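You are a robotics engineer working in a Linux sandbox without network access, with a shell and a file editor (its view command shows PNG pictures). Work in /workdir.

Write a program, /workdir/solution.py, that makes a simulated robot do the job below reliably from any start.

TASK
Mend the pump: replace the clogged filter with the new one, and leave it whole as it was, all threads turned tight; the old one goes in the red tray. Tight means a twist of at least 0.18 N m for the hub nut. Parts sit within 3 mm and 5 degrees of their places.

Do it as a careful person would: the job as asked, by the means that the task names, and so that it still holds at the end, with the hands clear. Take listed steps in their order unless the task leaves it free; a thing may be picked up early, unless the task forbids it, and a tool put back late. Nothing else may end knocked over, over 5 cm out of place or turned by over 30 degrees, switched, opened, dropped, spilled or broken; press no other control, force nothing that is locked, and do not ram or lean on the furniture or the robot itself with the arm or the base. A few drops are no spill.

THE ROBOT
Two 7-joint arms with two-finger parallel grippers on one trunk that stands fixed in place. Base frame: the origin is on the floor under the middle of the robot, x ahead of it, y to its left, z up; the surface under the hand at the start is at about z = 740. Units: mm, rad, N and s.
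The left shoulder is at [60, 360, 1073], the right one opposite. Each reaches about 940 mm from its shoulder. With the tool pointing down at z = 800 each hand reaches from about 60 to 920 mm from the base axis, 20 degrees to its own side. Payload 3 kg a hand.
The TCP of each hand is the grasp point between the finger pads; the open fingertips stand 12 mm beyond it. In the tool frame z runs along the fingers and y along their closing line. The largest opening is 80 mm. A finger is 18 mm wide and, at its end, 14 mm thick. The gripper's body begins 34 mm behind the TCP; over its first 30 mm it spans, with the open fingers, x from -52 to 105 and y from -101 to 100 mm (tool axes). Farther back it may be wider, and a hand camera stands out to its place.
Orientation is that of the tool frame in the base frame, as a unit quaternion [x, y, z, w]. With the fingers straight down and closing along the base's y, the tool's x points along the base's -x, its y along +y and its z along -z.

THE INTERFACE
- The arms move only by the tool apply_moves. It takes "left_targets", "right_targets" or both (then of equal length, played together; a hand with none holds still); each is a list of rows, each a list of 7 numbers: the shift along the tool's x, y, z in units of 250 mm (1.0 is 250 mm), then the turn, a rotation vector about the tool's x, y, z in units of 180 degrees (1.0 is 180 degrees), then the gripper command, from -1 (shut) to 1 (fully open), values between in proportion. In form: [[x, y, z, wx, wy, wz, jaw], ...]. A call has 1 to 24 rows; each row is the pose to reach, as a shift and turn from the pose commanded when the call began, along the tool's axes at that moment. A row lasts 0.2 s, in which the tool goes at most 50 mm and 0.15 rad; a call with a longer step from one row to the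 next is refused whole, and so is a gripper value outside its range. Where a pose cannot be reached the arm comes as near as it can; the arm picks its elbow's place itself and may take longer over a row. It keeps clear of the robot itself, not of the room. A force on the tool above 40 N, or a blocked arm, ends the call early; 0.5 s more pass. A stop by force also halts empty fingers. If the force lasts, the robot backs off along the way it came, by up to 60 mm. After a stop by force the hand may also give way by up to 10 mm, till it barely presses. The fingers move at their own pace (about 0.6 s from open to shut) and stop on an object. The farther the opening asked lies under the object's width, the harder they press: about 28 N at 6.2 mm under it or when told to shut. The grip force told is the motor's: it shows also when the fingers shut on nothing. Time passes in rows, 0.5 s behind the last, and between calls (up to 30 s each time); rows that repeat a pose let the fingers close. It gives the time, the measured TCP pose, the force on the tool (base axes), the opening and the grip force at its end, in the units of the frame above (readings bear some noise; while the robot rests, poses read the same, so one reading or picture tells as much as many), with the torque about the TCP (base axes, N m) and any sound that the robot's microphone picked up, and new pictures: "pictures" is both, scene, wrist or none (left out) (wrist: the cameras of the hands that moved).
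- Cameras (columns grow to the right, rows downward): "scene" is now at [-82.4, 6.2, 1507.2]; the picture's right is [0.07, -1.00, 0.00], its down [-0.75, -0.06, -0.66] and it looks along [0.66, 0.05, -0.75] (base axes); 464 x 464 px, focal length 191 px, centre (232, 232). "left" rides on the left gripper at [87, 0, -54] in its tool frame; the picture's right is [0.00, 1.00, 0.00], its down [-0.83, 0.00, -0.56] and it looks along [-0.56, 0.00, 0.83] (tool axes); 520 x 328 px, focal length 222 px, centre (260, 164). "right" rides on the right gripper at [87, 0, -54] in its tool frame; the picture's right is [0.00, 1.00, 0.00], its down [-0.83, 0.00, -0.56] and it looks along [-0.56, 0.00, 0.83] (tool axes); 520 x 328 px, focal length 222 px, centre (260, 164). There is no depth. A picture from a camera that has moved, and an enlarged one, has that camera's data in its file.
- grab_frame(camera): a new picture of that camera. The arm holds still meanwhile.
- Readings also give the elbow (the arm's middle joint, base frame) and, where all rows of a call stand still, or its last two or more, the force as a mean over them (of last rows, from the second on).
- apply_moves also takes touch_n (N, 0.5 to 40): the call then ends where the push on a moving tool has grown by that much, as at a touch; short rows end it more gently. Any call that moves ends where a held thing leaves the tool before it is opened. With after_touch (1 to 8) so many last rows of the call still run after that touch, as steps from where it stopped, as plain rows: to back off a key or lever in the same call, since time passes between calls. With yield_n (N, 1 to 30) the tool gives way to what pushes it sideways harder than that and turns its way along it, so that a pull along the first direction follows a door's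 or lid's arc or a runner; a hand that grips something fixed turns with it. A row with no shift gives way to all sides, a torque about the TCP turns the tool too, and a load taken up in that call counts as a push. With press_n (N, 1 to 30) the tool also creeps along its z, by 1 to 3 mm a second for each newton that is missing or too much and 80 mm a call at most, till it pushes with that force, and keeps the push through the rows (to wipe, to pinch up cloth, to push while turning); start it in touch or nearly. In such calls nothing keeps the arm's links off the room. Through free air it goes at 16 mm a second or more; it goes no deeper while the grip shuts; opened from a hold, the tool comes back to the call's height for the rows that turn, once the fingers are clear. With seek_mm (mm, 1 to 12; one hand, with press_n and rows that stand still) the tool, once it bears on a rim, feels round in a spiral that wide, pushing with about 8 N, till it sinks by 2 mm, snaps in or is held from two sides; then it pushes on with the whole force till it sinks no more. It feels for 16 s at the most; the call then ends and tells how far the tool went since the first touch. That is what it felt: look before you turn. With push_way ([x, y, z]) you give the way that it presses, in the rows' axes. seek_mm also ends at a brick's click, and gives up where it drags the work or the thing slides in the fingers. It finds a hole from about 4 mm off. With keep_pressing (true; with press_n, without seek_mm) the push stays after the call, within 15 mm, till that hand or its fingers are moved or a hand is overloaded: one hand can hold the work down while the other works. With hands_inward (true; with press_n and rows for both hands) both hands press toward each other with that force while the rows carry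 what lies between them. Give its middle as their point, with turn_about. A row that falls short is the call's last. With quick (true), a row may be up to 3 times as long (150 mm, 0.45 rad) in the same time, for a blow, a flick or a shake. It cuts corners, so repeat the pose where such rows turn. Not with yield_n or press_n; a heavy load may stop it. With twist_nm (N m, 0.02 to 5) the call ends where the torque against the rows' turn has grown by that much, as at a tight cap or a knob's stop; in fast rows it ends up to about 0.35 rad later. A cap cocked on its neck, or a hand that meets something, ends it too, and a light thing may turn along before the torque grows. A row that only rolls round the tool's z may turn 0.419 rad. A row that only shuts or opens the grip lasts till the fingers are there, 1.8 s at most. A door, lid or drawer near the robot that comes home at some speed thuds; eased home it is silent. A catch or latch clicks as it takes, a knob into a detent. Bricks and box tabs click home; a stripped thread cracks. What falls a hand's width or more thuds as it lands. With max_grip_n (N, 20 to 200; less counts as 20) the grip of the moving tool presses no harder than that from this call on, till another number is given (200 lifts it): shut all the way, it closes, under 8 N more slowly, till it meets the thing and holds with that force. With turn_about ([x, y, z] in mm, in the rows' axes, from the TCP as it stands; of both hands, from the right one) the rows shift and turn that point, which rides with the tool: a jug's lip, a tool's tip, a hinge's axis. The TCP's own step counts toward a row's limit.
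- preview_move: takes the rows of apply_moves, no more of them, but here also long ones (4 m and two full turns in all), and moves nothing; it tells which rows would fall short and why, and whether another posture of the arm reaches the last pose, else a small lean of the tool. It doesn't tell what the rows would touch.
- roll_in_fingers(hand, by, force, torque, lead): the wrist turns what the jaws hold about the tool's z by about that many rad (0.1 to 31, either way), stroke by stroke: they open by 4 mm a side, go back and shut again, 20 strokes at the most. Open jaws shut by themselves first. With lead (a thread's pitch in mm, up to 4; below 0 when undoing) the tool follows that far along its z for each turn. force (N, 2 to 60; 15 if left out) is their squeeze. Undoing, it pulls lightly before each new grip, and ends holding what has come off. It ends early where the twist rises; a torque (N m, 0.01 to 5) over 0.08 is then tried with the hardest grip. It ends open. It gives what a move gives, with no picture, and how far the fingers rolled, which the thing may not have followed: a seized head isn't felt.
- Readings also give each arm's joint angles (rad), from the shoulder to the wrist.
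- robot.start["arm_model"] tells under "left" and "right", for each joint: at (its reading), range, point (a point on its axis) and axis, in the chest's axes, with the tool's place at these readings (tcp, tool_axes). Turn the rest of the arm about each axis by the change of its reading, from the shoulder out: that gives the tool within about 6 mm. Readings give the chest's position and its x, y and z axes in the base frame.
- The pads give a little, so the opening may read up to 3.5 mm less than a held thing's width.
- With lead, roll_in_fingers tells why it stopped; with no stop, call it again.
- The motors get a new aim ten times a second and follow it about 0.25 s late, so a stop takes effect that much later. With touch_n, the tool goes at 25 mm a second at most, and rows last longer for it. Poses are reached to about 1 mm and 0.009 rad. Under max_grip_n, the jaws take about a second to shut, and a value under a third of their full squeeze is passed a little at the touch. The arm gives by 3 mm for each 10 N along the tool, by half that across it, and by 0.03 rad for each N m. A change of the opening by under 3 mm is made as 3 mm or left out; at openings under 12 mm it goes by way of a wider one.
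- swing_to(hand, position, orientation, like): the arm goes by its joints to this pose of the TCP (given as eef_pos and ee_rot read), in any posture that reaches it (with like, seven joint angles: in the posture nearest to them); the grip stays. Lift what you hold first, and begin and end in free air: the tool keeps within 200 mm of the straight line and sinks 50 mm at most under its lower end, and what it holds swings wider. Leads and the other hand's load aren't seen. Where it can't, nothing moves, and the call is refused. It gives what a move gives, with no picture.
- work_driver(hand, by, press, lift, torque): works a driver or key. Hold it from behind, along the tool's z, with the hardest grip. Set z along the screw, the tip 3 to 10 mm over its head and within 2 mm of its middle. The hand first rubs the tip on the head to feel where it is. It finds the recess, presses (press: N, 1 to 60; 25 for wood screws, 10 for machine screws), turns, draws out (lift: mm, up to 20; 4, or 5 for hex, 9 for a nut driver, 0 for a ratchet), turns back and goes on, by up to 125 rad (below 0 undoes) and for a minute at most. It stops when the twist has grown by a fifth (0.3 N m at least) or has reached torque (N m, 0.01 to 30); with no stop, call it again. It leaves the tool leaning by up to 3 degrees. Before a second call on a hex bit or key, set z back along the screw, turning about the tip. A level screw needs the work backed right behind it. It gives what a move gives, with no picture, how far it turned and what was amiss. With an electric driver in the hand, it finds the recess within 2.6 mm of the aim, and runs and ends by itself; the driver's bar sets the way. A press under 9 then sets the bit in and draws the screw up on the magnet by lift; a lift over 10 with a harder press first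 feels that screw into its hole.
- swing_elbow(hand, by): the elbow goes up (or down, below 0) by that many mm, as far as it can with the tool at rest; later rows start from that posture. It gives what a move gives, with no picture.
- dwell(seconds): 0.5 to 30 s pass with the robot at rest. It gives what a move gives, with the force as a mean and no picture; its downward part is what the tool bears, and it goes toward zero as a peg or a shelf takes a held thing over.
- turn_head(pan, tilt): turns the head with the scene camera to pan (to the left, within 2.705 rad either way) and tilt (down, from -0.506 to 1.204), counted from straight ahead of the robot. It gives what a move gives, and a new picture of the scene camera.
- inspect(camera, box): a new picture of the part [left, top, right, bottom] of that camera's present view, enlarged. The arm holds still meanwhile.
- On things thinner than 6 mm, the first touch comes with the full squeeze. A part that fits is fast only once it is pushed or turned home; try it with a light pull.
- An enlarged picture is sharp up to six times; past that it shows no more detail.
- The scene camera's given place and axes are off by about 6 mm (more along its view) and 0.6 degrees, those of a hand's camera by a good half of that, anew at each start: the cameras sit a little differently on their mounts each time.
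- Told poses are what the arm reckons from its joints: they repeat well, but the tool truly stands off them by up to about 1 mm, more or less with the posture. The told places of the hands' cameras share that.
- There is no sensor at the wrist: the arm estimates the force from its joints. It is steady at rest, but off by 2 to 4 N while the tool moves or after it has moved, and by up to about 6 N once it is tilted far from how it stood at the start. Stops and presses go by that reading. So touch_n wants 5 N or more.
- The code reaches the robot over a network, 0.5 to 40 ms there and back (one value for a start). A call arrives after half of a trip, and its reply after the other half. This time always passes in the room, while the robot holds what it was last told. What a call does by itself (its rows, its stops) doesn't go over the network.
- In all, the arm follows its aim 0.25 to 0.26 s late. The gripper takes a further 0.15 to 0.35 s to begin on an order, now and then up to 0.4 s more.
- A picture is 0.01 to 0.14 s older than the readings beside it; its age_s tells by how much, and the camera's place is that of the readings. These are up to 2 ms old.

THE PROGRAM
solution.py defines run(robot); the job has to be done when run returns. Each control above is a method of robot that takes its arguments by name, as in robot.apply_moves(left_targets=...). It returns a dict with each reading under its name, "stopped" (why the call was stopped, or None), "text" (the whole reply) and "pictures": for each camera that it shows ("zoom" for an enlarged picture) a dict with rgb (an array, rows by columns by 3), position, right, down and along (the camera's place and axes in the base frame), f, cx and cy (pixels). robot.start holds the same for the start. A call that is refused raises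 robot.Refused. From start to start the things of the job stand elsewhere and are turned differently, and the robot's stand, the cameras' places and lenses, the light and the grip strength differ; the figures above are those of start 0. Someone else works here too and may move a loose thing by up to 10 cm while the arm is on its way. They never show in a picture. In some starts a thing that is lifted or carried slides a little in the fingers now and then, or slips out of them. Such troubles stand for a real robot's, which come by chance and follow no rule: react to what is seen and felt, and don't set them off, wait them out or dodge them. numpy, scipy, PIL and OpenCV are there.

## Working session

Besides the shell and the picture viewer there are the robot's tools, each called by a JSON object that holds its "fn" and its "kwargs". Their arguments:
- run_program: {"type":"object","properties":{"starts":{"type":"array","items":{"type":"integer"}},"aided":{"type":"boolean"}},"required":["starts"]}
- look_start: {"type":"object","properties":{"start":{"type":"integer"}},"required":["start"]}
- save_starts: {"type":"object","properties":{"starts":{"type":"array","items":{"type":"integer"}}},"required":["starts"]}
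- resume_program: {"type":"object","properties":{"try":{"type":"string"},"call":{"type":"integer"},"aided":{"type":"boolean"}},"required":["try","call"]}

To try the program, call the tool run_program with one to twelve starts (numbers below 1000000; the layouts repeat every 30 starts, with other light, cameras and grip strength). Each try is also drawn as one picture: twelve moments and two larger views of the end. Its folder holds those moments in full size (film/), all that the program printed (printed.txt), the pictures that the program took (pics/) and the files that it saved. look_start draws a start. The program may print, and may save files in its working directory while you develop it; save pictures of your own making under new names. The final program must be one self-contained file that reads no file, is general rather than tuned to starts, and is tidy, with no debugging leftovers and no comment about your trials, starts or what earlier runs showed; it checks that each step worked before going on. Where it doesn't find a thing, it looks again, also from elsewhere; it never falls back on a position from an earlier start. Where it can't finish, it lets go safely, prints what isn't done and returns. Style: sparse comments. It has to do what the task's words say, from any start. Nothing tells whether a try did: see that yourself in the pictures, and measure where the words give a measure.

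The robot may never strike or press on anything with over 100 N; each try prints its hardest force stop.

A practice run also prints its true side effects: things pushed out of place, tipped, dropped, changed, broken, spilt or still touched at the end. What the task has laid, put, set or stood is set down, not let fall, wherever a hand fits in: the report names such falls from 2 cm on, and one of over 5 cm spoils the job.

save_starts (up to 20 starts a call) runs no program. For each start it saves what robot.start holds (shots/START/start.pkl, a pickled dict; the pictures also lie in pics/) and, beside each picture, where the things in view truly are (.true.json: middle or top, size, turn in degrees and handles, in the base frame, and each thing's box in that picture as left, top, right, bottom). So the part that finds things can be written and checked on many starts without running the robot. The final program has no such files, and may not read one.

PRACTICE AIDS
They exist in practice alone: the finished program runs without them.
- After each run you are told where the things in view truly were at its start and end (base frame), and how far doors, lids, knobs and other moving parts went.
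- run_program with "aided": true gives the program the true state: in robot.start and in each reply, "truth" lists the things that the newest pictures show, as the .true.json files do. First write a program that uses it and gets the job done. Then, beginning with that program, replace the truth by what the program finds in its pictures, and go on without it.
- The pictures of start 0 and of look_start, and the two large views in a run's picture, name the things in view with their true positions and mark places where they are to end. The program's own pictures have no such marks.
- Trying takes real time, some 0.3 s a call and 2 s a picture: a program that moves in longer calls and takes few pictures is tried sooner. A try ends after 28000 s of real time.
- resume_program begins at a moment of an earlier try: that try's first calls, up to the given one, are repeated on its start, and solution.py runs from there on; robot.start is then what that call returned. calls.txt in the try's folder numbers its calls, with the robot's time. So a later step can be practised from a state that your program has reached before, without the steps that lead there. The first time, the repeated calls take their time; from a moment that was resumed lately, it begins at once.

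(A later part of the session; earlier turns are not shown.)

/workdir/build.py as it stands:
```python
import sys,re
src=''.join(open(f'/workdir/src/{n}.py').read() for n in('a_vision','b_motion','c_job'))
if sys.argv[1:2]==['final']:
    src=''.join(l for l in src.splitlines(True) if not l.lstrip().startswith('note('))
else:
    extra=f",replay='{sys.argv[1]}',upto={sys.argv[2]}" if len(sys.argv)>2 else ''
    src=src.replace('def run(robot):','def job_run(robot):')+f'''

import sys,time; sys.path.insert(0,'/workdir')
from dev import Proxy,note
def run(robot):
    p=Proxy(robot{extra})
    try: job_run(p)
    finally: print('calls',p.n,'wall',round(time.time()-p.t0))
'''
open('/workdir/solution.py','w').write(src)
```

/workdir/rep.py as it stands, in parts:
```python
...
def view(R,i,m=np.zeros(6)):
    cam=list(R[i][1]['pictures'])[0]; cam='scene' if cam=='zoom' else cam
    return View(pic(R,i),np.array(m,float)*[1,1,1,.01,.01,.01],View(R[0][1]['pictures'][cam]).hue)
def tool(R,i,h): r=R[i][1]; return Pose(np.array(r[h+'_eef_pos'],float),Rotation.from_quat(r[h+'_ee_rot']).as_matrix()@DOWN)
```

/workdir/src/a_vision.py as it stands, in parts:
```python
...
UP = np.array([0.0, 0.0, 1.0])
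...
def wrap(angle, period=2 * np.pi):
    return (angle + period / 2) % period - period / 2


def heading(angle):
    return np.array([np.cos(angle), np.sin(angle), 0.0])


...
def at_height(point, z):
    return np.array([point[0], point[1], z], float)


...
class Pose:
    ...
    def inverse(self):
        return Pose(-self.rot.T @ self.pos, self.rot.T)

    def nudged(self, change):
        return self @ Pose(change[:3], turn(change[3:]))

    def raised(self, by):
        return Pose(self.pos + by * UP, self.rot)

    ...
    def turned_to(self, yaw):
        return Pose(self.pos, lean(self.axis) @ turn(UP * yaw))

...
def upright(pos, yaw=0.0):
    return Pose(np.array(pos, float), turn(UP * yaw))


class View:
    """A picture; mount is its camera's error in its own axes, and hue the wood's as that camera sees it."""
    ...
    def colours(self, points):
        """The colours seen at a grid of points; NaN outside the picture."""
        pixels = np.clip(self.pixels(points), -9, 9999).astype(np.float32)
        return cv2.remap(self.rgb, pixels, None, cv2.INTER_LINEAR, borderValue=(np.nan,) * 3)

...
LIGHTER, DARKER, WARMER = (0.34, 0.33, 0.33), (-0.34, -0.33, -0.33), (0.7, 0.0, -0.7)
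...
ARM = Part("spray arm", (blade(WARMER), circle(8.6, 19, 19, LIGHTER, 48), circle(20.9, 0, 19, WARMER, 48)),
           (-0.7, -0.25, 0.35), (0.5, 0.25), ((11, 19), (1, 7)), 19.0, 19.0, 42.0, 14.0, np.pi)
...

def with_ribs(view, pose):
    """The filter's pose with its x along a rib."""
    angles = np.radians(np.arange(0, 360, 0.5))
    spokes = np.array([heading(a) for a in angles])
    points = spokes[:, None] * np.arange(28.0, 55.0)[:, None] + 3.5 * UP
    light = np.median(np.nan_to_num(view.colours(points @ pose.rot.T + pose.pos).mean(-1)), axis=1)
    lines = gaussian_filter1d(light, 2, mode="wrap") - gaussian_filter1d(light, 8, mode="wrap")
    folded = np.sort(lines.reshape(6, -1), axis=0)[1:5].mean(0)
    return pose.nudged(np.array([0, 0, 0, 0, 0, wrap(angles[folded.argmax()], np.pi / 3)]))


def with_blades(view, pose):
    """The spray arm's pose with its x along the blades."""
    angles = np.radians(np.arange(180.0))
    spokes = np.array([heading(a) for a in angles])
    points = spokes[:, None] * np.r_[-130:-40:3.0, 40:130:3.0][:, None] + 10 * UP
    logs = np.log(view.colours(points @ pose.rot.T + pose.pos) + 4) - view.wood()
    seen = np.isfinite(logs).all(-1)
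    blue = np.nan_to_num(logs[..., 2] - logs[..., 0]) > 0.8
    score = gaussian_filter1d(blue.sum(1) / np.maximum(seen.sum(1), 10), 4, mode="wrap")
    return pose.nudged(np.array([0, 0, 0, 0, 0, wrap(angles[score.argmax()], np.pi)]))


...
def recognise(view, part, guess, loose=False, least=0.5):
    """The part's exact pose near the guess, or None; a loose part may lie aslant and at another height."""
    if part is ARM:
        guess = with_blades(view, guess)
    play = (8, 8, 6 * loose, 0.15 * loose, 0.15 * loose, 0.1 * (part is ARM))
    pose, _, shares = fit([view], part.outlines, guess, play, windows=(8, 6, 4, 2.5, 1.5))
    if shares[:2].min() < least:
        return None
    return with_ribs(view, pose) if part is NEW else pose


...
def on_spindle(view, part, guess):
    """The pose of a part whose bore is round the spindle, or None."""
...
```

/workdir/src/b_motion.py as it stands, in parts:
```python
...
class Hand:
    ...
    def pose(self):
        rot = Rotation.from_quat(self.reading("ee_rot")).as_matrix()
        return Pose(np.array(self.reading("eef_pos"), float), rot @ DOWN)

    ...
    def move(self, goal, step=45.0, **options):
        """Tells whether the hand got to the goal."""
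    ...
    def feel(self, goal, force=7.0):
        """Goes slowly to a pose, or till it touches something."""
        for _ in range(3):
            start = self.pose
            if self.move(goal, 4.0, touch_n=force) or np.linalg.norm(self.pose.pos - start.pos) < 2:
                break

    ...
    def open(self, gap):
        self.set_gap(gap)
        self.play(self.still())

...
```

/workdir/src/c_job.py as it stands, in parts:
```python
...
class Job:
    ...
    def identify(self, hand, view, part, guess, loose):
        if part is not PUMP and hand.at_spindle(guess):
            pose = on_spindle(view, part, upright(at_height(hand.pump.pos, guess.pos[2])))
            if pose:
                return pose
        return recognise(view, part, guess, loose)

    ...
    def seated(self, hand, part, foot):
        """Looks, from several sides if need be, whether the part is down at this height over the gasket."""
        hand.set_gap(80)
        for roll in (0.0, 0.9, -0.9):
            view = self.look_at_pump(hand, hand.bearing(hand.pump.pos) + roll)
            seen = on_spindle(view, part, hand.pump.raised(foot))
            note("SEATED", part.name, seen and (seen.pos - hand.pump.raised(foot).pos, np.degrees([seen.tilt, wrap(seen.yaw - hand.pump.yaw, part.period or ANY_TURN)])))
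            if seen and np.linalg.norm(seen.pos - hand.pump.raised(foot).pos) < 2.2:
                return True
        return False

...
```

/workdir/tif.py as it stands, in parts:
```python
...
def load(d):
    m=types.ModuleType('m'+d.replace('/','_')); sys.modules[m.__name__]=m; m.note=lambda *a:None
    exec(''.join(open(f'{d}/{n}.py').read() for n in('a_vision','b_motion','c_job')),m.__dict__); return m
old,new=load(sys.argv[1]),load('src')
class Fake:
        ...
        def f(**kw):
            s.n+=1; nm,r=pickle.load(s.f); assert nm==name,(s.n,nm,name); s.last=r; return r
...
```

View /workdir/pics/m.png

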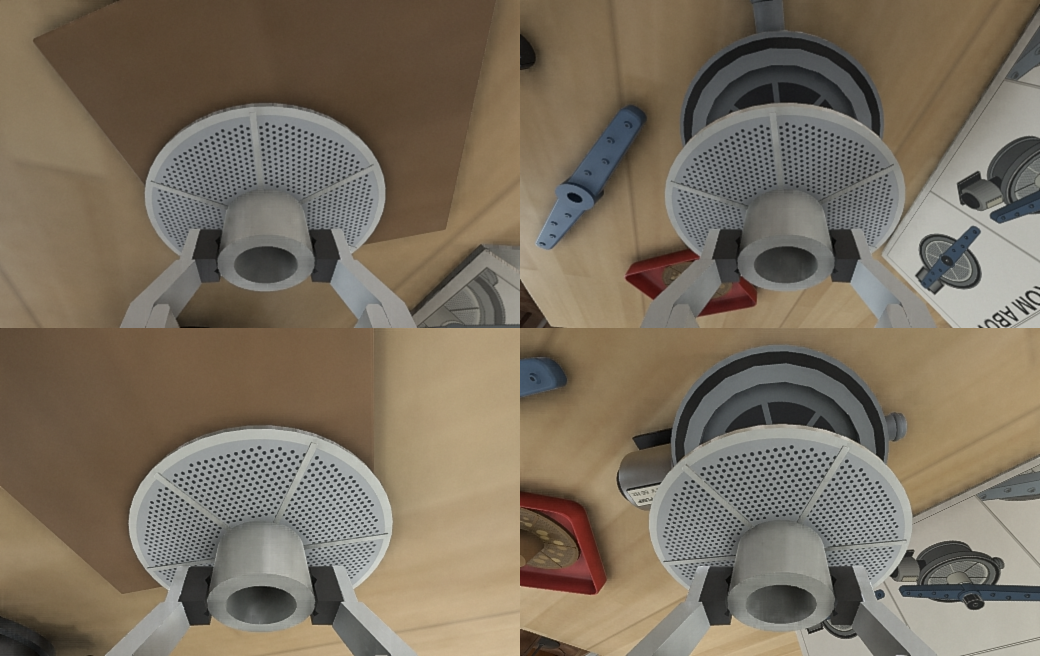

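```bash
cd /workdir; python3 - <<'E'
p='src/a_vision.py'; s=open(p).read()
a=s.index('def with_ribs'); b=s.index('def with_blades')
s=s[:a]+'''def with_ribs(view, pose):
    """The filter's pose with its x along a rib; the ribs are the rays without holes on the camera's side."""
    eye = (pose.inverse() @ view.camera).pos
    angles = np.arctan2(eye[1], eye[0]) + np.radians(np.arange(-90, 90, 0.5))
    spokes = np.array([heading(a) for a in angles])
    points = spokes[:, None] * np.arange(30.0, 53.0, 0.5)[:, None] + 3.5 * UP
    light = np.nan_to_num(view.colours(points @ pose.rot.T + pose.pos)[..., 0]).mean(1)
    lines = gaussian_filter1d(light, 2) - gaussian_filter1d(light, 8)
    folded = np.sort(lines.reshape(3, -1), axis=0)[:2].sum(0)
    return pose.nudged(np.array([0, 0, 0, 0, 0, wrap(angles[folded.argmax()], np.pi / 3)]))


'''+s[b:]
open(p,'w').write(s)
E
cat > trib.py <<'E'
# offline: every with_ribs call of recorded runs (and the in-finger views), new measure against the truth
import sys,pickle,numpy as np,types
exec(open('tif.py').read().split('orig=old.in_fingers')[0])
P=lambda q:new.Pose(q.pos,q.rot)
def test(tag,view,pose):
    t=[t for t in rb.last.get('truth',[]) if t['name']=='new filter']
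    if not t: return
    c=view.camera; view.camera=P(c); b=new.with_ribs(view,P(pose)); view.camera=c; a=ow(view,pose)
    e=lambda q:round(float(old.wrap(np.degrees(q.yaw)-t[0]['yaw'],60)),1)
    print(tag,e(a),e(b),end=' | ')
ow,oi=old.with_ribs,old.in_fingers
def w(view,pose): test('far',view,pose); return ow(view,pose)
def i(view,part,tool,held):
    a=oi(view,part,tool,held)
    if part is old.NEW and a: test('held',view,tool@a)
    return a
old.with_ribs,old.in_fingers=w,i
for run in sys.argv[2:]:
    rb=Fake(run); old.run(rb)
E
python3 trib.py keep/src_019 019_start11 019_start13 019_start14 019_start15 019_start16 019_start17
```

```text
far 0.0 -0.4 | far -0.0 -0.3 | held 26.2 1.8 | held 26.6 1.5 | far -0.2 0.1 | The pump is mended.
far 0.5 0.7 | far 1.0 0.9 | held 17.5 -1.1 | held 14.9 -24.9 | far 0.2 0.8 | The pump is mended.
far 0.0 0.0 | far -1.5 -1.0 | held -27.1 -0.2 | held -0.2 0.2 | far -0.2 0.2 | The pump is mended.
far 0.5 0.2 | far 0.5 0.4 | held 0.0 0.5 | held 27.8 2.0 | far -0.1 0.1 | The pump is mended.
far 0.0 0.2 | far 0.5 0.6 | held -1.0 1.8 | held -21.0 0.9 | far 0.3 -0.3 | The pump is mended.
far -1.0 -0.5 | far -1.0 -1.0 | held -2.4 -2.1 | held -6.2 -1.2 | far -0.3 -0.0 | The pump is mended.
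```

```bash
cd /workdir; cat > trib2.py <<'E'
import sys,pickle,numpy as np,types,os
sys.argv=['x','keep/src_019']
exec(open('tif.py').read().split('orig=old.in_fingers')[0])
from scipy.ndimage import gaussian_filter1d as g
if not os.path.exists('ribs.pkl'):
    out=[]
    def test(tag,view,pose):
        t=[t for t in rb.last.get('truth',[]) if t['name']=='new filter']
        if t: out.append((tag,view.rgb,view.camera.pos,view.camera.rot,view.focal,view.middle,pose.pos,pose.rot,t[0]['yaw']))
    ow,oi=old.with_ribs,old.in_fingers
    def w(view,pose): test('far',view,pose); return ow(view,pose)
    def i(view,part,tool,held):
        a=oi(view,part,tool,held)
        if part is old.NEW and a: test('held',view,tool@a)
        return a
    old.with_ribs,old.in_fingers=w,i
    for run in '11 13 14 15 16 17'.split():
        rb=Fake('019_start'+run); old.run(rb)
    pickle.dump(out,open('ribs.pkl','wb'))
out=pickle.load(open('ribs.pkl','rb'))
def var(name,f,s1=2,s2=8,half=90,z=3.5):
    es=[];m=[]
    for tag,rgb,cp,cr,fo,mi,pp,pr,yaw in out:
        v=new.View.__new__(new.View); v.rgb,v.camera,v.focal,v.middle=rgb,new.Pose(cp,cr),fo,mi; pose=new.Pose(pp,pr)
        eye=(pose.inverse()@v.camera).pos
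        angles=np.arctan2(eye[1],eye[0])+np.radians(np.arange(-half,half,.5))
        sp=np.array([new.heading(a) for a in angles]); pts=sp[:,None]*np.arange(30,53,.5)[:,None]+z*new.UP
        c=np.nan_to_num(v.colours(pts@pr.T+pp)); light=f(c)
        lines=g(light,s1)-g(light,s2); fold=lines.reshape(-1,120).mean(0)
        k=fold.argmax(); d=abs((np.arange(120)-k+60)%120-60); m.append(fold[d>10].max()/fold[k])
        es.append(new.wrap(np.degrees(pose.yaw+angles[k])-yaw,60))
    es=np.array(es); h=np.array([o[0]=='held' for o in out]); m=np.array(m)
    print(name,'far max %.1f'%abs(es[~h]).max(),'2nd %.2f'%m[~h].max(),'held',es[h],'2nd %.2f'%m[h].max())
var('R mean',lambda c:c[...,0].mean(1))
var('R p20',lambda c:np.percentile(c[...,0],20,axis=1))
var('R p20 s3',lambda c:np.percentile(c[...,0],20,axis=1),3,12)
var('R-B',lambda c:(c[...,0]-c[...,2]).mean(1),3,12)
var('R-B 2',lambda c:(c[...,0]-c[...,2]).mean(1),2,8)
var('logR-B',lambda c:(np.log(c[...,0]+4)-np.log(c[...,2]+4)).mean(1),3,12)
var('logR-B 60',lambda c:(np.log(c[...,0]+4)-np.log(c[...,2]+4)).mean(1),3,12,60)
E
python3 trib2.py | tail -n 7
```

```text
R mean far max 1.0 2nd 0.08 held [ 1.8  1.5 -0.6  1.6  0.3  0.2  1.   1.   0.8 -1.1 -2.1 -0.7] 2nd 0.20
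R p20 far max 1.0 2nd 0.12 held [ 1.3 -0.5 -0.1  0.1  0.3  0.2  1.   0.5  0.8 -0.6 -1.6 -0.7] 2nd 0.22
R p20 s3 far max 1.0 2nd 0.07 held [ 0.3  0.  -0.1  0.1  0.3  0.2  1.   0.5  0.8 -0.1 -1.6 -0.7] 2nd 0.15
R-B far max 1.0 2nd 0.06 held [-0.2  0.  -0.1  0.1  0.3  0.2  1.  -0.  -0.2 -0.6 -1.1 -0.2] 2nd 0.05
R-B 2 far max 1.0 2nd 0.09 held [ 0.3  0.  -0.1  0.1  0.3  0.2  1.  -0.  -0.2 -1.1 -1.1 -0.2] 2nd 0.08
logR-B far max 1.0 2nd 0.06 held [ 0.3  0.  -0.1  0.1  0.3  0.2  1.  -0.  -0.2 -0.6 -1.1 -0.2] 2nd 0.06
logR-B 60 far max 1.0 2nd 0.07 held [-0.7 -0.5 -0.6 -0.9  0.8  0.2  0.5 -1.   0.8 -0.1 -0.6  0.3] 2nd 0.07
```

```bash
cd /workdir; python3 - <<'E'
p='src/a_vision.py'; s=open(p).read()
a=s.index('def with_ribs'); b=s.index('def with_blades')
s=s[:a]+'''def with_ribs(view, pose):
    """The filter's pose with its x along a rib; the ribs are warmer than its bluish plate."""
    eye = (pose.inverse() @ view.camera).pos
    angles = np.arctan2(eye[1], eye[0]) + np.radians(np.arange(-90, 90, 0.5))
    spokes = np.array([heading(a) for a in angles])
    points = spokes[:, None] * np.arange(30.0, 53.0, 0.5)[:, None] + 3.5 * UP
    warmth = np.nan_to_num(view.colours(points @ pose.rot.T + pose.pos)).mean(1) @ WARMER
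    lines = (gaussian_filter1d(warmth, 3) - gaussian_filter1d(warmth, 12)).reshape(3, -1).mean(0)
    return pose.nudged(np.array([0, 0, 0, 0, 0, wrap(angles[lines.argmax()], np.pi / 3)]))


'''+s[b:]
open(p,'w').write(s)
p='src/b_motion.py'; s=open(p).read()
s=s.replace("if self.move(goal, 4.0, touch_n=force) or","if self.move(goal, 2.2, touch_n=force) or")
open(p,'w').write(s)
p='src/c_job.py'; s=open(p).read()
s=s.replace('''            if seen and np.linalg.norm(seen.pos - hand.pump.raised(foot).pos) < 2.2:
                return True
''','''            if seen and np.linalg.norm(seen.pos - hand.pump.raised(foot).pos) < 2.2:
                return part is not ARM or abs(wrap(seen.yaw - hand.pump.yaw, np.pi)) < 0.07
''')
s=s.replace('''            if part is ARM:
                seen = seen.turned_to(pose.yaw + wrap(seen.yaw - pose.yaw, np.pi))
''','')
s=s.replace('''on_spindle(view, part, upright(at_height(hand.pump.pos, guess.pos[2])))''','''on_spindle(view, part, upright(at_height(hand.pump.pos, guess.pos[2]), guess.yaw))''')
open(p,'w').write(s)
E
python3 tif.py keep/src_019 019_start11 019_start13 019_start14 019_start15 019_start16 019_start17; grep -n "with_blades" src/*.py
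```

```text
019_start11
83 spray old -1.0 True new -1.0 True | 142 new f old -0.3 True new -0.3 True | 146 new f old 0.1 True new 0.1 True | 166 spray old -0.7 True new -0.7 True | 170 spray old 0.3 True new 0.3 True | The pump is mended.
019_start13
84 spray old 0.0 True new 0.0 True | 142 new f old 1.0 True new 1.0 True | 146 new f old 0.4 True new 0.4 True | 167 spray old 0.4 True new 0.4 True | 171 spray old 0.1 False new 0.1 False | The pump is mended.
019_start14
85 spray old 0.1 True new 0.1 True | 156 new f old -0.6 True new -0.6 True | 160 new f old -1.2 True new -1.2 True | 180 spray old 0.1 True new 0.1 True | 184 spray old -0.2 True new -0.2 True | The pump is mended.
019_start15
84 spray old 0.2 True new 0.2 True | 142 new f old 0.5 True new 0.5 True | 146 new f old -0.2 True new -0.2 True | 169 spray old 0.4 True new 0.4 True | 173 spray old 0.1 True new 0.1 True | The pump is mended.
019_start16
83 spray old -0.7 False new -0.6 False | 145 new f old 0.5 True new 0.5 True | 149 new f old 0.5 True new 0.5 True | 168 spray old 0.4 True new 0.4 True | 172 spray old 0.0 True new 0.0 True | The pump is mended.
019_start17
83 spray old -1.0 True new -1.0 True | 142 new f old -0.9 True new -0.9 True | 146 new f old 4.3 True new -0.5 False | 165 spray old -0.7 True new -0.7 True | 169 spray old -0.6 False new -0.6 False | The pump is mended.
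src/a_vision.py:324:def with_blades(view, pose):
src/a_vision.py:347:        guess = with_blades(view, guess)
src/a_vision.py:380:        guess = with_blades(view, guess)
src/a_vision.py:397:            guess = with_blades(view, guess)
src/c_job.py:421:        seat = with_blades(views[0], self.right.pump.raised(COLLAR_TOP))
```

```bash
cd /workdir; python3 build.py; python3 -c "import ast;ast.parse(open('solution.py').read())"; cp -r src keep/src_020
```

```text
(no output)
```

{"fn": "run_program", "kwargs": {"starts": [18,19,20,21,22,23,24,25,26,27,28,29], "aided": true}}

```text
start 18: the program ran to its end; ended at 429 s after 292 calls; force stops 0; side effects: none; picture: runs/020_start18/film.png
truly, at the start (base frame, mm): dishwasher pump middle [608.0, -41.0, 801.0], turned -94.0 degrees; new filter middle [536.0, 330.0, 763.0], turned 117.0 degrees; blue spray arm middle [609.0, -22.0, 838.0], turned -94.0 degrees; hub nut middle [609.0, -22.0, 857.0], turned -94.0 degrees; clogged filter middle [609.0, -22.0, 809.0], turned -94.0 degrees; dwp scrap top [638.0, -331.0, 744.0], turned -88.0 degrees; spare part board middle [604.0, 324.0, 744.0], turned -60.0 degrees; red tray middle [638.0, -331.0, 752.0], turned -88.0 degrees; pump leaflet middle [870.0, 42.0, 873.0], turned -103.0 degrees
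truly, at the end (base frame, mm): dishwasher pump middle [608.0, -41.0, 801.0], turned -94.0 degrees; new filter middle [609.0, -22.0, 810.0], turned 86.0 degrees; blue spray arm middle [609.0, -21.0, 838.0], turned -95.0 degrees; hub nut middle [609.0, -22.0, 857.0], turned 104.0 degrees; clogged filter middle [638.0, -331.0, 759.0], turned -123.0 degrees; dwp scrap top [638.0, -331.0, 744.0], turned -88.0 degrees; spare part board middle [604.0, 324.0, 744.0], turned -60.0 degrees; red tray middle [638.0, -331.0, 752.0], turned -88.0 degrees
The pump is mended.
calls 292 wall 718

start 19: the program ran to its end; ended at 402 s after 262 calls; force stops 0; side effects: none; picture: runs/020_start19/film.png
truly, at the start (base frame, mm): dishwasher pump middle [681.0, -1.0, 801.0], turned -112.0 degrees; new filter middle [576.0, 255.0, 760.0], turned 10.0 degrees; blue spray arm middle [688.0, 16.0, 838.0], turned -112.0 degrees; hub nut middle [688.0, 16.0, 857.0], turned -112.0 degrees; clogged filter middle [688.0, 16.0, 809.0], turned -112.0 degrees; dwp scrap top [671.0, -347.0, 744.0], turned -103.0 degrees; spare part board middle [691.0, 275.0, 744.0], turned -80.0 degrees; red tray middle [671.0, -347.0, 752.0], turned -103.0 degrees
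truly, at the end (base frame, mm): dishwasher pump middle [680.0, -1.0, 801.0], turned -112.0 degrees; new filter middle [688.0, 16.0, 810.0], turned 9.0 degrees; blue spray arm middle [687.0, 17.0, 838.0], turned -112.0 degrees; hub nut middle [687.0, 16.0, 857.0], turned 97.0 degrees; clogged filter middle [671.0, -345.0, 759.0], turned -140.0 degrees; dwp scrap top [671.0, -347.0, 744.0], turned -103.0 degrees; red tray middle [671.0, -347.0, 752.0], turned -103.0 degrees; spare part board middle [691.0, 275.0, 744.0], turned -80.0 degrees; kitchen scale middle [670.0, 755.0, 889.0], turned 90.0 degrees
The pump is mended.
calls 262 wall 643

start 20: the program ran to its end; ended at 441 s after 290 calls; force stops 0; side effects: none; picture: runs/020_start20/film.png
truly, at the start (base frame, mm): dishwasher pump middle [515.0, -93.0, 801.0], turned -118.0 degrees; new filter middle [687.0, 180.0, 763.0], turned 140.0 degrees; blue spray arm middle [525.0, -76.0, 838.0], turned -118.0 degrees; hub nut middle [525.0, -76.0, 857.0], turned -118.0 degrees; clogged filter middle [525.0, -76.0, 809.0], turned -118.0 degrees; dwp scrap top [632.0, -351.0, 744.0], turned -87.0 degrees; red tray middle [632.0, -351.0, 752.0], turned -87.0 degrees; spare part board middle [623.0, 203.0, 744.0], turned -112.0 degrees
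truly, at the end (base frame, mm): dishwasher pump middle [515.0, -93.0, 801.0], turned -118.0 degrees; new filter middle [525.0, -76.0, 810.0], turned 120.0 degrees; blue spray arm middle [524.0, -76.0, 838.0], turned -118.0 degrees; hub nut middle [524.0, -76.0, 857.0], turned 93.0 degrees; clogged filter middle [631.0, -351.0, 759.0], turned -148.0 degrees; dwp scrap top [632.0, -351.0, 744.0], turned -87.0 degrees; red tray middle [632.0, -351.0, 752.0], turned -87.0 degrees; kitchen scale middle [620.0, 705.0, 889.0], turned 90.0 degrees; spare part board middle [623.0, 203.0, 744.0], turned -112.0 degrees
The pump is mended.
calls 290 wall 684

start 21: the program ran to its end; ended at 147 s after 88 calls; force stops 0; side effects: none; picture: runs/020_start21/film.png
truly, at the start (base frame, mm): dishwasher pump middle [639.0, -81.0, 801.0], turned -77.0 degrees; new filter middle [628.0, 212.0, 763.0], turned 154.0 degrees; blue spray arm middle [635.0, -63.0, 838.0], turned -77.0 degrees; hub nut middle [635.0, -63.0, 857.0], turned -77.0 degrees; clogged filter middle [635.0, -63.0, 809.0], turned -77.0 degrees; dwp scrap top [541.0, -353.0, 744.0], turned -95.0 degrees; spare part board middle [636.0, 171.0, 744.0], turned -101.0 degrees; red tray middle [541.0, -353.0, 752.0], turned -95.0 degrees
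truly, at the end (base frame, mm): dishwasher pump middle [639.0, -81.0, 801.0], turned -77.0 degrees; new filter middle [628.0, 212.0, 763.0], turned 154.0 degrees; blue spray arm middle [635.0, -62.0, 838.0], turned -77.0 degrees; hub nut middle [510.0, 130.0, 755.0], turned 19.0 degrees; clogged filter middle [635.0, -62.0, 810.0], turned -77.0 degrees; dwp scrap top [541.0, -353.0, 744.0], turned -95.0 degrees; red tray middle [541.0, -353.0, 752.0], turned -95.0 degrees; spare part board middle [636.0, 171.0, 744.0], turned -101.0 degrees; kitchen scale middle [620.0, 755.0, 889.0], turned 90.0 degrees
Stopped: a pose is out of reach. Not done: take the hub nut off; take the spray arm off; put the clogged filter in the red tray; fit the new filter; put the spray arm back; screw the hub nut on tight; take the hands clear.
calls 88 wall 268

start 22: the program ran to its end; ended at 438 s after 300 calls; force stops 0; side effects: none; picture: runs/020_start22/film.png
truly, at the start (base frame, mm): dishwasher pump middle [577.0, 78.0, 801.0], turned -56.0 degrees; new filter middle [495.0, 426.0, 763.0], turned -3.0 degrees; blue spray arm middle [567.0, 93.0, 838.0], turned -56.0 degrees; hub nut middle [567.0, 93.0, 857.0], turned -56.0 degrees; clogged filter middle [567.0, 93.0, 809.0], turned -56.0 degrees; dwp scrap top [491.0, -251.0, 744.0], turned -94.0 degrees; red tray middle [491.0, -251.0, 752.0], turned -94.0 degrees; spare part board middle [565.0, 397.0, 744.0], turned -97.0 degrees; pump leaflet middle [879.0, 126.0, 873.0], turned -100.0 degrees
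truly, at the end (base frame, mm): dishwasher pump middle [577.0, 77.0, 801.0], turned -57.0 degrees; new filter middle [567.0, 93.0, 810.0], turned -57.0 degrees; blue spray arm middle [568.0, 93.0, 838.0], turned -56.0 degrees; hub nut middle [567.0, 93.0, 857.0], turned 146.0 degrees; clogged filter middle [492.0, -250.0, 759.0], turned -82.0 degrees; dwp scrap top [491.0, -251.0, 744.0], turned -94.0 degrees; spare part board middle [565.0, 397.0, 744.0], turned -97.0 degrees; red tray middle [491.0, -251.0, 752.0], turned -94.0 degrees
The pump is mended.
calls 300 wall 715

start 23: the program ran to its end; ended at 394 s after 248 calls; force stops 0; side effects: none; picture: runs/020_start23/film.png
truly, at the start (base frame, mm): dishwasher pump middle [697.0, -42.0, 801.0], turned -122.0 degrees; new filter middle [632.0, 254.0, 763.0], turned 20.0 degrees; blue spray arm middle [707.0, -26.0, 838.0], turned -122.0 degrees; hub nut middle [707.0, -26.0, 857.0], turned -122.0 degrees; clogged filter middle [707.0, -26.0, 809.0], turned -122.0 degrees; dwp scrap top [697.0, -376.0, 744.0], turned -80.0 degrees; spare part board middle [603.0, 251.0, 744.0], turned -98.0 degrees; red tray middle [697.0, -376.0, 752.0], turned -80.0 degrees
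truly, at the end (base frame, mm): dishwasher pump middle [695.0, -42.0, 801.0], turned -122.0 degrees; new filter middle [706.0, -26.0, 810.0], turned -3.0 degrees; blue spray arm middle [706.0, -26.0, 838.0], turned -123.0 degrees; hub nut middle [705.0, -26.0, 857.0], turned 74.0 degrees; clogged filter middle [696.0, -376.0, 759.0], turned -149.0 degrees; dwp scrap top [697.0, -376.0, 744.0], turned -80.0 degrees; spare part board middle [603.0, 251.0, 744.0], turned -98.0 degrees; red tray middle [697.0, -376.0, 752.0], turned -80.0 degrees; kitchen scale middle [670.0, 755.0, 889.0], turned 90.0 degrees
The pump is mended.
calls 248 wall 621

start 24: the program ran to its end; ended at 250 s after 161 calls; force stops 1, the hardest at 40 N; side effects: none; picture: runs/020_start24/film.png
truly, at the start (base frame, mm): dishwasher pump middle [565.0, 48.0, 801.0], turned -125.0 degrees; new filter middle [522.0, 375.0, 763.0], turned 109.0 degrees; blue spray arm middle [576.0, 64.0, 838.0], turned -125.0 degrees; hub nut middle [576.0, 64.0, 857.0], turned -125.0 degrees; clogged filter middle [576.0, 64.0, 809.0], turned -125.0 degrees; dwp scrap top [524.0, -239.0, 744.0], turned -120.0 degrees; spare part board middle [574.0, 313.0, 744.0], turned -98.0 degrees; red tray middle [524.0, -239.0, 752.0], turned -120.0 degrees; pump leaflet middle [838.0, 150.0, 873.0], turned -96.0 degrees
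truly, at the end (base frame, mm): dishwasher pump middle [565.0, 48.0, 801.0], turned -125.0 degrees; new filter middle [576.0, 63.0, 810.0], turned 55.0 degrees; blue spray arm middle [361.0, -184.0, 750.0], turned -105.0 degrees; hub nut middle [312.0, -1.0, 749.0], turned 121.0 degrees; clogged filter middle [525.0, -239.0, 759.0], turned -149.0 degrees; dwp scrap top [524.0, -239.0, 744.0], turned -120.0 degrees; spare part board middle [574.0, 313.0, 744.0], turned -98.0 degrees; red tray middle [524.0, -239.0, 752.0], turned -120.0 degrees
Stopped: the left hand is blocked. Not done: fit the new filter; put the spray arm back; screw the hub nut on tight; take the hands clear.
calls 161 wall 345

start 25: the program ran to its end; ended at 416 s after 274 calls; force stops 0; side effects: none; picture: runs/020_start25/film.png
truly, at the start (base frame, mm): dishwasher pump middle [610.0, -38.0, 801.0], turned -46.0 degrees; new filter middle [725.0, 243.0, 763.0], turned 75.0 degrees; blue spray arm middle [596.0, -24.0, 838.0], turned -46.0 degrees; hub nut middle [596.0, -24.0, 857.0], turned -46.0 degrees; clogged filter middle [596.0, -24.0, 809.0], turned -46.0 degrees; dwp scrap top [686.0, -375.0, 744.0], turned -108.0 degrees; spare part board middle [657.0, 246.0, 744.0], turned -84.0 degrees; red tray middle [686.0, -375.0, 752.0], turned -108.0 degrees
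truly, at the end (base frame, mm): dishwasher pump middle [610.0, -38.0, 801.0], turned -46.0 degrees; new filter middle [596.0, -24.0, 810.0], turned 74.0 degrees; blue spray arm middle [597.0, -24.0, 838.0], turned -46.0 degrees; hub nut middle [596.0, -24.0, 857.0], turned 149.0 degrees; clogged filter middle [683.0, -376.0, 759.0], turned -79.0 degrees; dwp scrap top [686.0, -375.0, 744.0], turned -108.0 degrees; red tray middle [686.0, -375.0, 752.0], turned -108.0 degrees; spare part board middle [657.0, 246.0, 744.0], turned -84.0 degrees; kitchen scale middle [670.0, 755.0, 889.0], turned 90.0 degrees
The pump is mended.
calls 274 wall 668

start 26: the program ran to its end; ended at 276 s after 180 calls; force stops 1, the hardest at 40 N; side effects: none; picture: runs/020_start26/film.png
truly, at the start (base frame, mm): dishwasher pump middle [574.0, 35.0, 801.0], turned -71.0 degrees; new filter middle [592.0, 380.0, 763.0], turned -2.0 degrees; blue spray arm middle [567.0, 53.0, 838.0], turned -71.0 degrees; hub nut middle [567.0, 53.0, 857.0], turned -71.0 degrees; clogged filter middle [567.0, 53.0, 809.0], turned -71.0 degrees; dwp scrap top [665.0, -271.0, 744.0], turned -119.0 degrees; spare part board middle [542.0, 331.0, 744.0], turned -92.0 degrees; red tray middle [665.0, -271.0, 752.0], turned -119.0 degrees; pump leaflet middle [921.0, 104.0, 873.0], turned -82.0 degrees
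truly, at the end (base frame, mm): dishwasher pump middle [573.0, 36.0, 801.0], turned -71.0 degrees; new filter middle [567.0, 54.0, 810.0], turned -7.0 degrees; blue spray arm middle [379.0, -140.0, 750.0], turned -105.0 degrees; hub nut middle [475.0, -199.0, 749.0], turned 16.0 degrees; clogged filter middle [663.0, -270.0, 759.0], turned -101.0 degrees; dwp scrap top [665.0, -271.0, 744.0], turned -119.0 degrees; spare part board middle [542.0, 331.0, 744.0], turned -92.0 degrees; red tray middle [665.0, -271.0, 752.0], turned -119.0 degrees
Stopped: the left hand is blocked. Not done: fit the new filter; put the spray arm back; screw the hub nut on tight; take the hands clear.
calls 180 wall 430

start 27: the program ran to its end; ended at 414 s after 261 calls; force stops 0; side effects: none; picture: runs/020_start27/film.png
truly, at the start (base frame, mm): dishwasher pump middle [566.0, -134.0, 801.0], turned -98.0 degrees; new filter middle [624.0, 123.0, 763.0], turned 160.0 degrees; blue spray arm middle [568.0, -115.0, 838.0], turned -98.0 degrees; hub nut middle [568.0, -115.0, 857.0], turned -98.0 degrees; clogged filter middle [568.0, -115.0, 809.0], turned -98.0 degrees; dwp scrap top [655.0, -484.0, 744.0], turned -62.0 degrees; red tray middle [655.0, -484.0, 752.0], turned -62.0 degrees; spare part board middle [613.0, 170.0, 744.0], turned -88.0 degrees
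truly, at the end (base frame, mm): dishwasher pump middle [565.0, -134.0, 801.0], turned -97.0 degrees; new filter middle [568.0, -115.0, 810.0], turned 143.0 degrees; blue spray arm middle [568.0, -114.0, 838.0], turned -98.0 degrees; hub nut middle [568.0, -115.0, 857.0], turned 89.0 degrees; clogged filter middle [653.0, -486.0, 759.0], turned -136.0 degrees; dwp scrap top [655.0, -484.0, 744.0], turned -62.0 degrees; kitchen scale middle [620.0, 655.0, 889.0], turned 90.0 degrees; red tray middle [655.0, -484.0, 752.0], turned -62.0 degrees; spare part board middle [613.0, 170.0, 744.0], turned -88.0 degrees
The pump is mended.
calls 261 wall 689

start 28: the program ran to its end; ended at 406 s after 258 calls; force stops 0; side effects: none; picture: runs/020_start28/film.png
truly, at the start (base frame, mm): dishwasher pump middle [631.0, 28.0, 801.0], turned -104.0 degrees; new filter middle [575.0, 349.0, 763.0], turned -72.0 degrees; blue spray arm middle [636.0, 47.0, 838.0], turned -104.0 degrees; hub nut middle [636.0, 47.0, 857.0], turned -104.0 degrees; clogged filter middle [636.0, 47.0, 809.0], turned -104.0 degrees; dwp scrap top [661.0, -265.0, 744.0], turned -109.0 degrees; spare part board middle [566.0, 266.0, 744.0], turned -91.0 degrees; red tray middle [661.0, -265.0, 752.0], turned -109.0 degrees
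truly, at the end (base frame, mm): dishwasher pump middle [630.0, 28.0, 801.0], turned -104.0 degrees; new filter middle [635.0, 46.0, 810.0], turned -104.0 degrees; blue spray arm middle [636.0, 46.0, 838.0], turned -104.0 degrees; hub nut middle [635.0, 46.0, 857.0], turned 97.0 degrees; clogged filter middle [662.0, -264.0, 759.0], turned -131.0 degrees; dwp scrap top [661.0, -265.0, 744.0], turned -109.0 degrees; spare part board middle [566.0, 266.0, 744.0], turned -91.0 degrees; red tray middle [661.0, -265.0, 752.0], turned -109.0 degrees
The pump is mended.
calls 258 wall 650

start 29: the program ran to its end; ended at 515 s after 351 calls; force stops 0; side effects: none; picture: runs/020_start29/film.png
truly, at the start (base frame, mm): dishwasher pump middle [530.0, -118.0, 801.0], turned -64.0 degrees; new filter middle [595.0, 198.0, 763.0], turned -128.0 degrees; blue spray arm middle [521.0, -101.0, 838.0], turned -64.0 degrees; hub nut middle [521.0, -101.0, 857.0], turned -64.0 degrees; clogged filter middle [521.0, -101.0, 809.0], turned -64.0 degrees; dwp scrap top [641.0, -423.0, 744.0], turned -71.0 degrees; spare part board middle [590.0, 132.0, 744.0], turned -91.0 degrees; red tray middle [641.0, -423.0, 752.0], turned -71.0 degrees
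truly, at the end (base frame, mm): dishwasher pump middle [530.0, -118.0, 801.0], turned -64.0 degrees; new filter middle [522.0, -101.0, 810.0], turned 176.0 degrees; blue spray arm middle [522.0, -100.0, 838.0], turned -64.0 degrees; hub nut middle [521.0, -101.0, 857.0], turned 138.0 degrees; clogged filter middle [641.0, -401.0, 759.0], turned -99.0 degrees; dwp scrap top [641.0, -423.0, 744.0], turned -71.0 degrees; kitchen scale middle [620.0, 655.0, 889.0], turned 90.0 degrees; red tray middle [641.0, -423.0, 752.0], turned -71.0 degrees; spare part board middle [590.0, 132.0, 744.0], turned -91.0 degrees
The pump is mended.
calls 351 wall 883
```

```bash
cd /workdir; for r in 020_start24 020_start26; do echo == $r; tail -n 22 runs/$r/log.txt | cut -c1-250; done
```

```text
== 020_start24
  TRUE F[576,64,845] y55 t0 f829
149 231.5 thread_on>lower>feel l 6 {'touch_n': 7.0} [576.6, 63.5, 847.8] q3,7 0.431 -0.469 F [-1.8, 1.3, 0.8] Tz -0.01 g 40.7 
  TRUE F[576,63,836] y55 t0 f820
  # threaded [576.55  63.76 820.24]
150 233.8 mount>push_filter_on>feel l 9 {'touch_n': 28} [576.2, 63.7, 830.9] q3,7 0.414 -0.456 F [-0.1, 1.0, 1.6] Tz 0.06 g 40.7 
  TRUE F[576,64,819] y55 t0 f803
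151 234.7 mount>push_filter_on>open l 1  [576.2, 63.7, 831.0] q3,7 0.414 -0.456 F [-0.2, 0.9, 2.3] Tz 0.06 g 52.7 
  TRUE F[576,64,810] y55 t0 f794
152 235.7 mount>push_filter_on>go l 2  [576.6, 63.8, 858.7] q3,7 0.44 -0.48 F [0.0, -0.2, 0.3] Tz -0.33 g 52.7 
153 236.8 mount>push_filter_on>open l 1  [576.6, 63.9, 858.6] q3,7 0.44 -0.48 F [-0.1, 0.0, 0.4] Tz -0.34 g 30.7 
154 240.6 mount>push_filter_on>feel l 16 {'touch_n': 22} [576.5, 63.6, 837.3] q3,7 0.419 -0.464 F [-1.2, 0.6, 2.7] Tz -0.1 g 30.7 stopped in row 16 (left hand): the force on the tool changed
  TRUE F[576,63,809] y54 t0 f794
155 242.3 mount>push_filter_on>feel l 6 {'touch_n': 22} [576.4, 63.7, 837.3] q3,7 0.417 -0.464 F [-3.1, 0.9, 2.4] Tz -0.01 g 30.8 stopped in row 6 (left hand): the force on the tool changed 
  TRUE F[576,63,809] y55 t0 f794
  # pressed [ 0.22 -0.14  0.31] [-3.1, 0.9, 2.4]
156 243.1 mount>push_filter_on>go l 5  [576.3, 63.6, 837.4] q3,7 0.417 -0.464 F [0.6, -0.5, 0.4] Tz -0.11 g 30.7 stopped in row 2 (left hand): the force on the tool passed i
  TRUE F[576,63,810] y55 t0 f794
157 244.2 give_up>open l 1  [576.2, 63.7, 837.5] q3,7 0.417 -0.463 F [0.7, -0.4, 0.0] Tz -0.1 g 46.7 
158 245.4 rest>travel>go l 3  [576.2, 63.5, 888.1] q3,7 0.466 -0.508 F [-0.7, 0.5, 0.8] Tz -0.16 g 79.7 
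159 247.9 rest>travel>go l 10  [480.1, 399.9, 1041.1] q3,7 0.197 -0.154 F [-0.3, -0.4, 0.3] Tz -0.12 g 79.7 
160 248.6 give_up>open r 1  [481.2, -399.5, 1040.3] q3,7 0.096 -0.124 F [0.3, 1.2, -1.1] Tz -0.03 g 80.0 
161 249.6 rest>travel>go r 2  [480.1, -399.2, 1040.2] q3,7 0.096 -0.126 F [0.5, 1.3, -0.9] Tz -0.08 g 80.0 
== 020_start26
167 254.9 thread_on>lower>feel l 6 {'touch_n': 7.0} [567.3, 54.7, 854.5] q3,7 0.274 0.271 F [0.9, -1.1, 0.0] Tz 0.11 g 40.3 stopped in row 5 (left hand): the force on the tool changed 
  TRUE F[568,54,841] y-11 t0 f825
168 256.2 thread_on>lower>feel l 4 {'touch_n': 7.0} [567.5, 54.7, 854.4] q3,7 0.278 0.264 F [0.3, 0.5, 1.5] Tz 0.09 g 40.3 stopped in row 4 (left hand): the force on the tool changed 
  TRUE F[568,54,841] y-11 t1 f825
  # threaded [567.01  54.75 826.09]
169 259.1 mount>push_filter_on>feel l 12 {'touch_n': 28} [568.7, 54.2, 836.0] q3,7 0.264 0.274 F [-0.4, 0.2, 10.1] Tz 0.16 g 39.8 
  TRUE F[568,54,823] y-8 t6 f800
170 260.6 mount>push_filter_on>open l 1  [568.7, 54.2, 836.0] q3,7 0.264 0.274 F [0.7, 1.8, 1.5] Tz 0.16 g 52.8 
171 261.6 mount>push_filter_on>go l 2  [566.2, 55.9, 858.0] q3,7 0.279 0.26 F [0.2, 2.4, -0.5] Tz 0.03 g 52.8 
172 262.7 mount>push_filter_on>open l 1  [566.2, 55.8, 857.9] q3,7 0.274 0.267 F [0.7, 1.1, -0.8] Tz -0.03 g 30.7 
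173 266.2 mount>push_filter_on>feel l 15 {'touch_n': 22} [567.2, 55.4, 837.2] q3,7 0.262 0.274 F [0.4, 0.9, 1.6] Tz 0.13 g 30.7 stopped in row 15 (left hand): the force on the tool changed
  TRUE F[568,54,809] y-7 t0 f794
174 268.0 mount>push_filter_on>feel l 6 {'touch_n': 22} [567.0, 55.4, 837.2] q3,7 0.262 0.274 F [-0.4, 0.7, 2.3] Tz 0.13 g 30.7 stopped in row 6 (left hand): the force on the tool changed 
  TRUE F[567,54,809] y-7 t0 f794
  # pressed [-0.18 -0.03  0.09] [-0.4, 0.7, 2.3]
175 268.8 mount>push_filter_on>go l 5  [566.9, 55.4, 837.5] q3,7 0.262 0.274 F [1.2, -0.7, -0.1] Tz 0.14 g 30.7 stopped in row 2 (left hand): the force on the tool passed i
  TRUE F[567,54,810] y-7 t0 f794
176 270.2 give_up>open l 1  [566.9, 55.4, 837.4] q3,7 0.262 0.276 F [1.1, -0.6, -0.2] Tz 0.14 g 46.8 
177 271.3 rest>travel>go l 3  [566.6, 55.2, 889.3] q3,7 0.291 0.244 F [3.1, 2.5, -1.1] Tz 0.22 g 79.8 
178 273.8 rest>travel>go l 10  [479.9, 400.3, 1039.7] q3,7 0.009 -0.099 F [2.0, -0.4, 1.2] Tz 0.11 g 79.8 
179 274.6 give_up>open r 1  [479.8, -398.3, 1040.3] q3,7 0.356 -0.208 F [1.7, -1.1, 1.4] Tz 0.09 g 79.8 
180 275.5 rest>travel>go r 2  [479.8, -399.8, 1040.3] q3,7 0.354 -0.209 F [1.6, -1.3, 0.8] Tz 0.03 g 79.8 
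```

```bash
cd /workdir; awk '/# pull 7/ {f=1} f' runs/020_start21/log.txt | cut -c1-230
```

```text
  # pull 7 0.0 [-0.6, 4.0, -2.1]
62 108.5 unscrew>grip_nut>open r 1  [633.9, -61.7, 868.8] q3,7 0.737 -2.911 F [1.1, 1.6, 2.1] Tz -0.07 g 46.1 
  TRUE O[635,-62,809] y-77 t0 f794
63 111.7 unscrew>grip_nut>roll r 13  [635.2, -62.7, 871.5] q3,7 -0.117 1.48 F [0.5, 1.1, 1.3] Tz 0.04 g 46.1 
64 112.4 remove_nut>unscrew>grip_nut r 1  [635.0, -62.2, 868.7] q3,7 -0.113 1.468 F [0.0, 1.8, 2.5] Tz 0.05 g 46.1 
65 114.1 unscrew>grip_nut>shut r 1  [634.6, -62.3, 868.7] q3,7 -0.113 1.468 F [-0.1, 1.6, 2.6] Tz 0.04 g 30.8 
  TRUE N[635,-62,864] y-77 t0 f855
66 117.0 remove_nut>unscrew>roll r 12  [634.1, -61.5, 869.0] q3,7 0.738 -2.908 F [-2.2, 1.0, 1.6] Tz 0.05 g 30.2 
  TRUE N[635,-62,864] y-168 t0 f855 O[635,-62,810] y-77 t0 f794
67 118.2 remove_nut>unscrew r 3  [634.4, -61.7, 871.9] q3,7 0.74 -2.908 F [-2.3, 0.0, 1.3] Tz -0.08 g 30.2 
  TRUE N[635,-62,867] y-169 t0 f858
  # pull 8 2.8999999999999773 [-2.3, 0.0, 1.3]
68 119.5 remove_nut>unscrew r 4 {'touch_n': 7} [634.5, -61.8, 875.4] q3,7 0.742 -2.904 F [2.4, -0.4, 1.7] Tz -0.15 g 30.2 
  TRUE N[635,-62,871] y-169 t0 f861
69 inspect scene remove_nut>free_place>overview
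70 121.0 remove_nut>lift>go r 4  [634.4, -61.8, 888.2] q3,7 0.759 -2.92 F [0.5, 0.6, 1.2] Tz -0.12 g 30.2 
  TRUE N[635,-62,883] y-169 t0 f874
71 125.3 carry>travel>go r 21  [406.2, -23.6, 891.1] q3,7 0.565 -0.332 F [1.9, 1.5, -0.2] Tz -0.04 g 0.0 stopped in row 20 (right hand): the held thing left the tool heard=thud
  TRUE N[541,93,764] y7 t85 f743
  # SLIP hub nut [406.2 -23.6 891.1]
72 126.7 remove_nut>open r 1  [406.2, -23.7, 891.0] q3,7 0.565 -0.33 F [2.2, 1.5, -0.1] Tz -0.02 g 80.0 
  TRUE N[510,130,755] y19 t90 f734
73 128.2 vantages>travel>go r 5  [406.2, -23.7, 900.4] q3,7 0.534 0.075 F [-0.8, 0.9, 0.0] Tz -0.05 g 80.0 
74 grab_frame right find>vantages>look
75 129.8 vantages>travel>go r 4  [366.4, -62.6, 999.9] q3,7 0.511 -0.145 F [-2.0, 1.5, -0.4] Tz -0.09 g 80.0 
76 grab_frame right find>vantages>look
77 inspect scene aims>hints>overview
78 133.6 vantages>travel>go r 9  [695.1, -60.8, 959.1] q3,7 0.325 0.115 F [0.4, 0.9, -0.9] Tz 0.07 g 80.0 
79 grab_frame right find>vantages>look
80 135.8 vantages>travel>go r 5  [536.6, -136.6, 959.4] q3,7 0.377 0.038 F [1.2, 0.5, -1.2] Tz 0.01 g 80.0 
81 grab_frame right find>vantages>look
82 138.5 vantages>travel>go r 6  [693.9, -23.2, 958.8] q3,7 0.333 0.12 F [0.0, -0.4, 0.3] Tz 0.02 g 80.0 
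83 grab_frame right find>vantages>look
84 140.5 pick>travel>go r 9  [759.0, 34.3, 940.5] q3,7 0.26 -0.03 F [1.6, 0.3, 1.4] Tz 0.04 g 55.0  right hand out of reach, approached as far as the arm can=row 3 (row 3: the arm is stretched; short by 38.0 mm and 0.035 rad)
85 141.2 give_up>open l 1  [479.7, 400.1, 1040.2] q3,7 -0.138 -0.052 F [0.7, 0.6, 0.1] Tz 0.0 g 80.0 
86 142.2 rest>travel>go l 2  [479.7, 400.1, 1040.2] q3,7 -0.138 -0.052 F [0.6, 0.6, 0.1] Tz -0.01 g 80.0 
87 143.3 give_up>open r 1  [759.1, 34.1, 940.6] q3,7 0.26 -0.03 F [1.7, 0.2, 1.4] Tz 0.04 g 71.0 
88 147.0 rest>travel>go r 13  [480.0, -400.3, 1040.1] q3,7 -0.01 -0.094 F [0.4, 1.7, -0.7] Tz -0.06 g 80.0 
```

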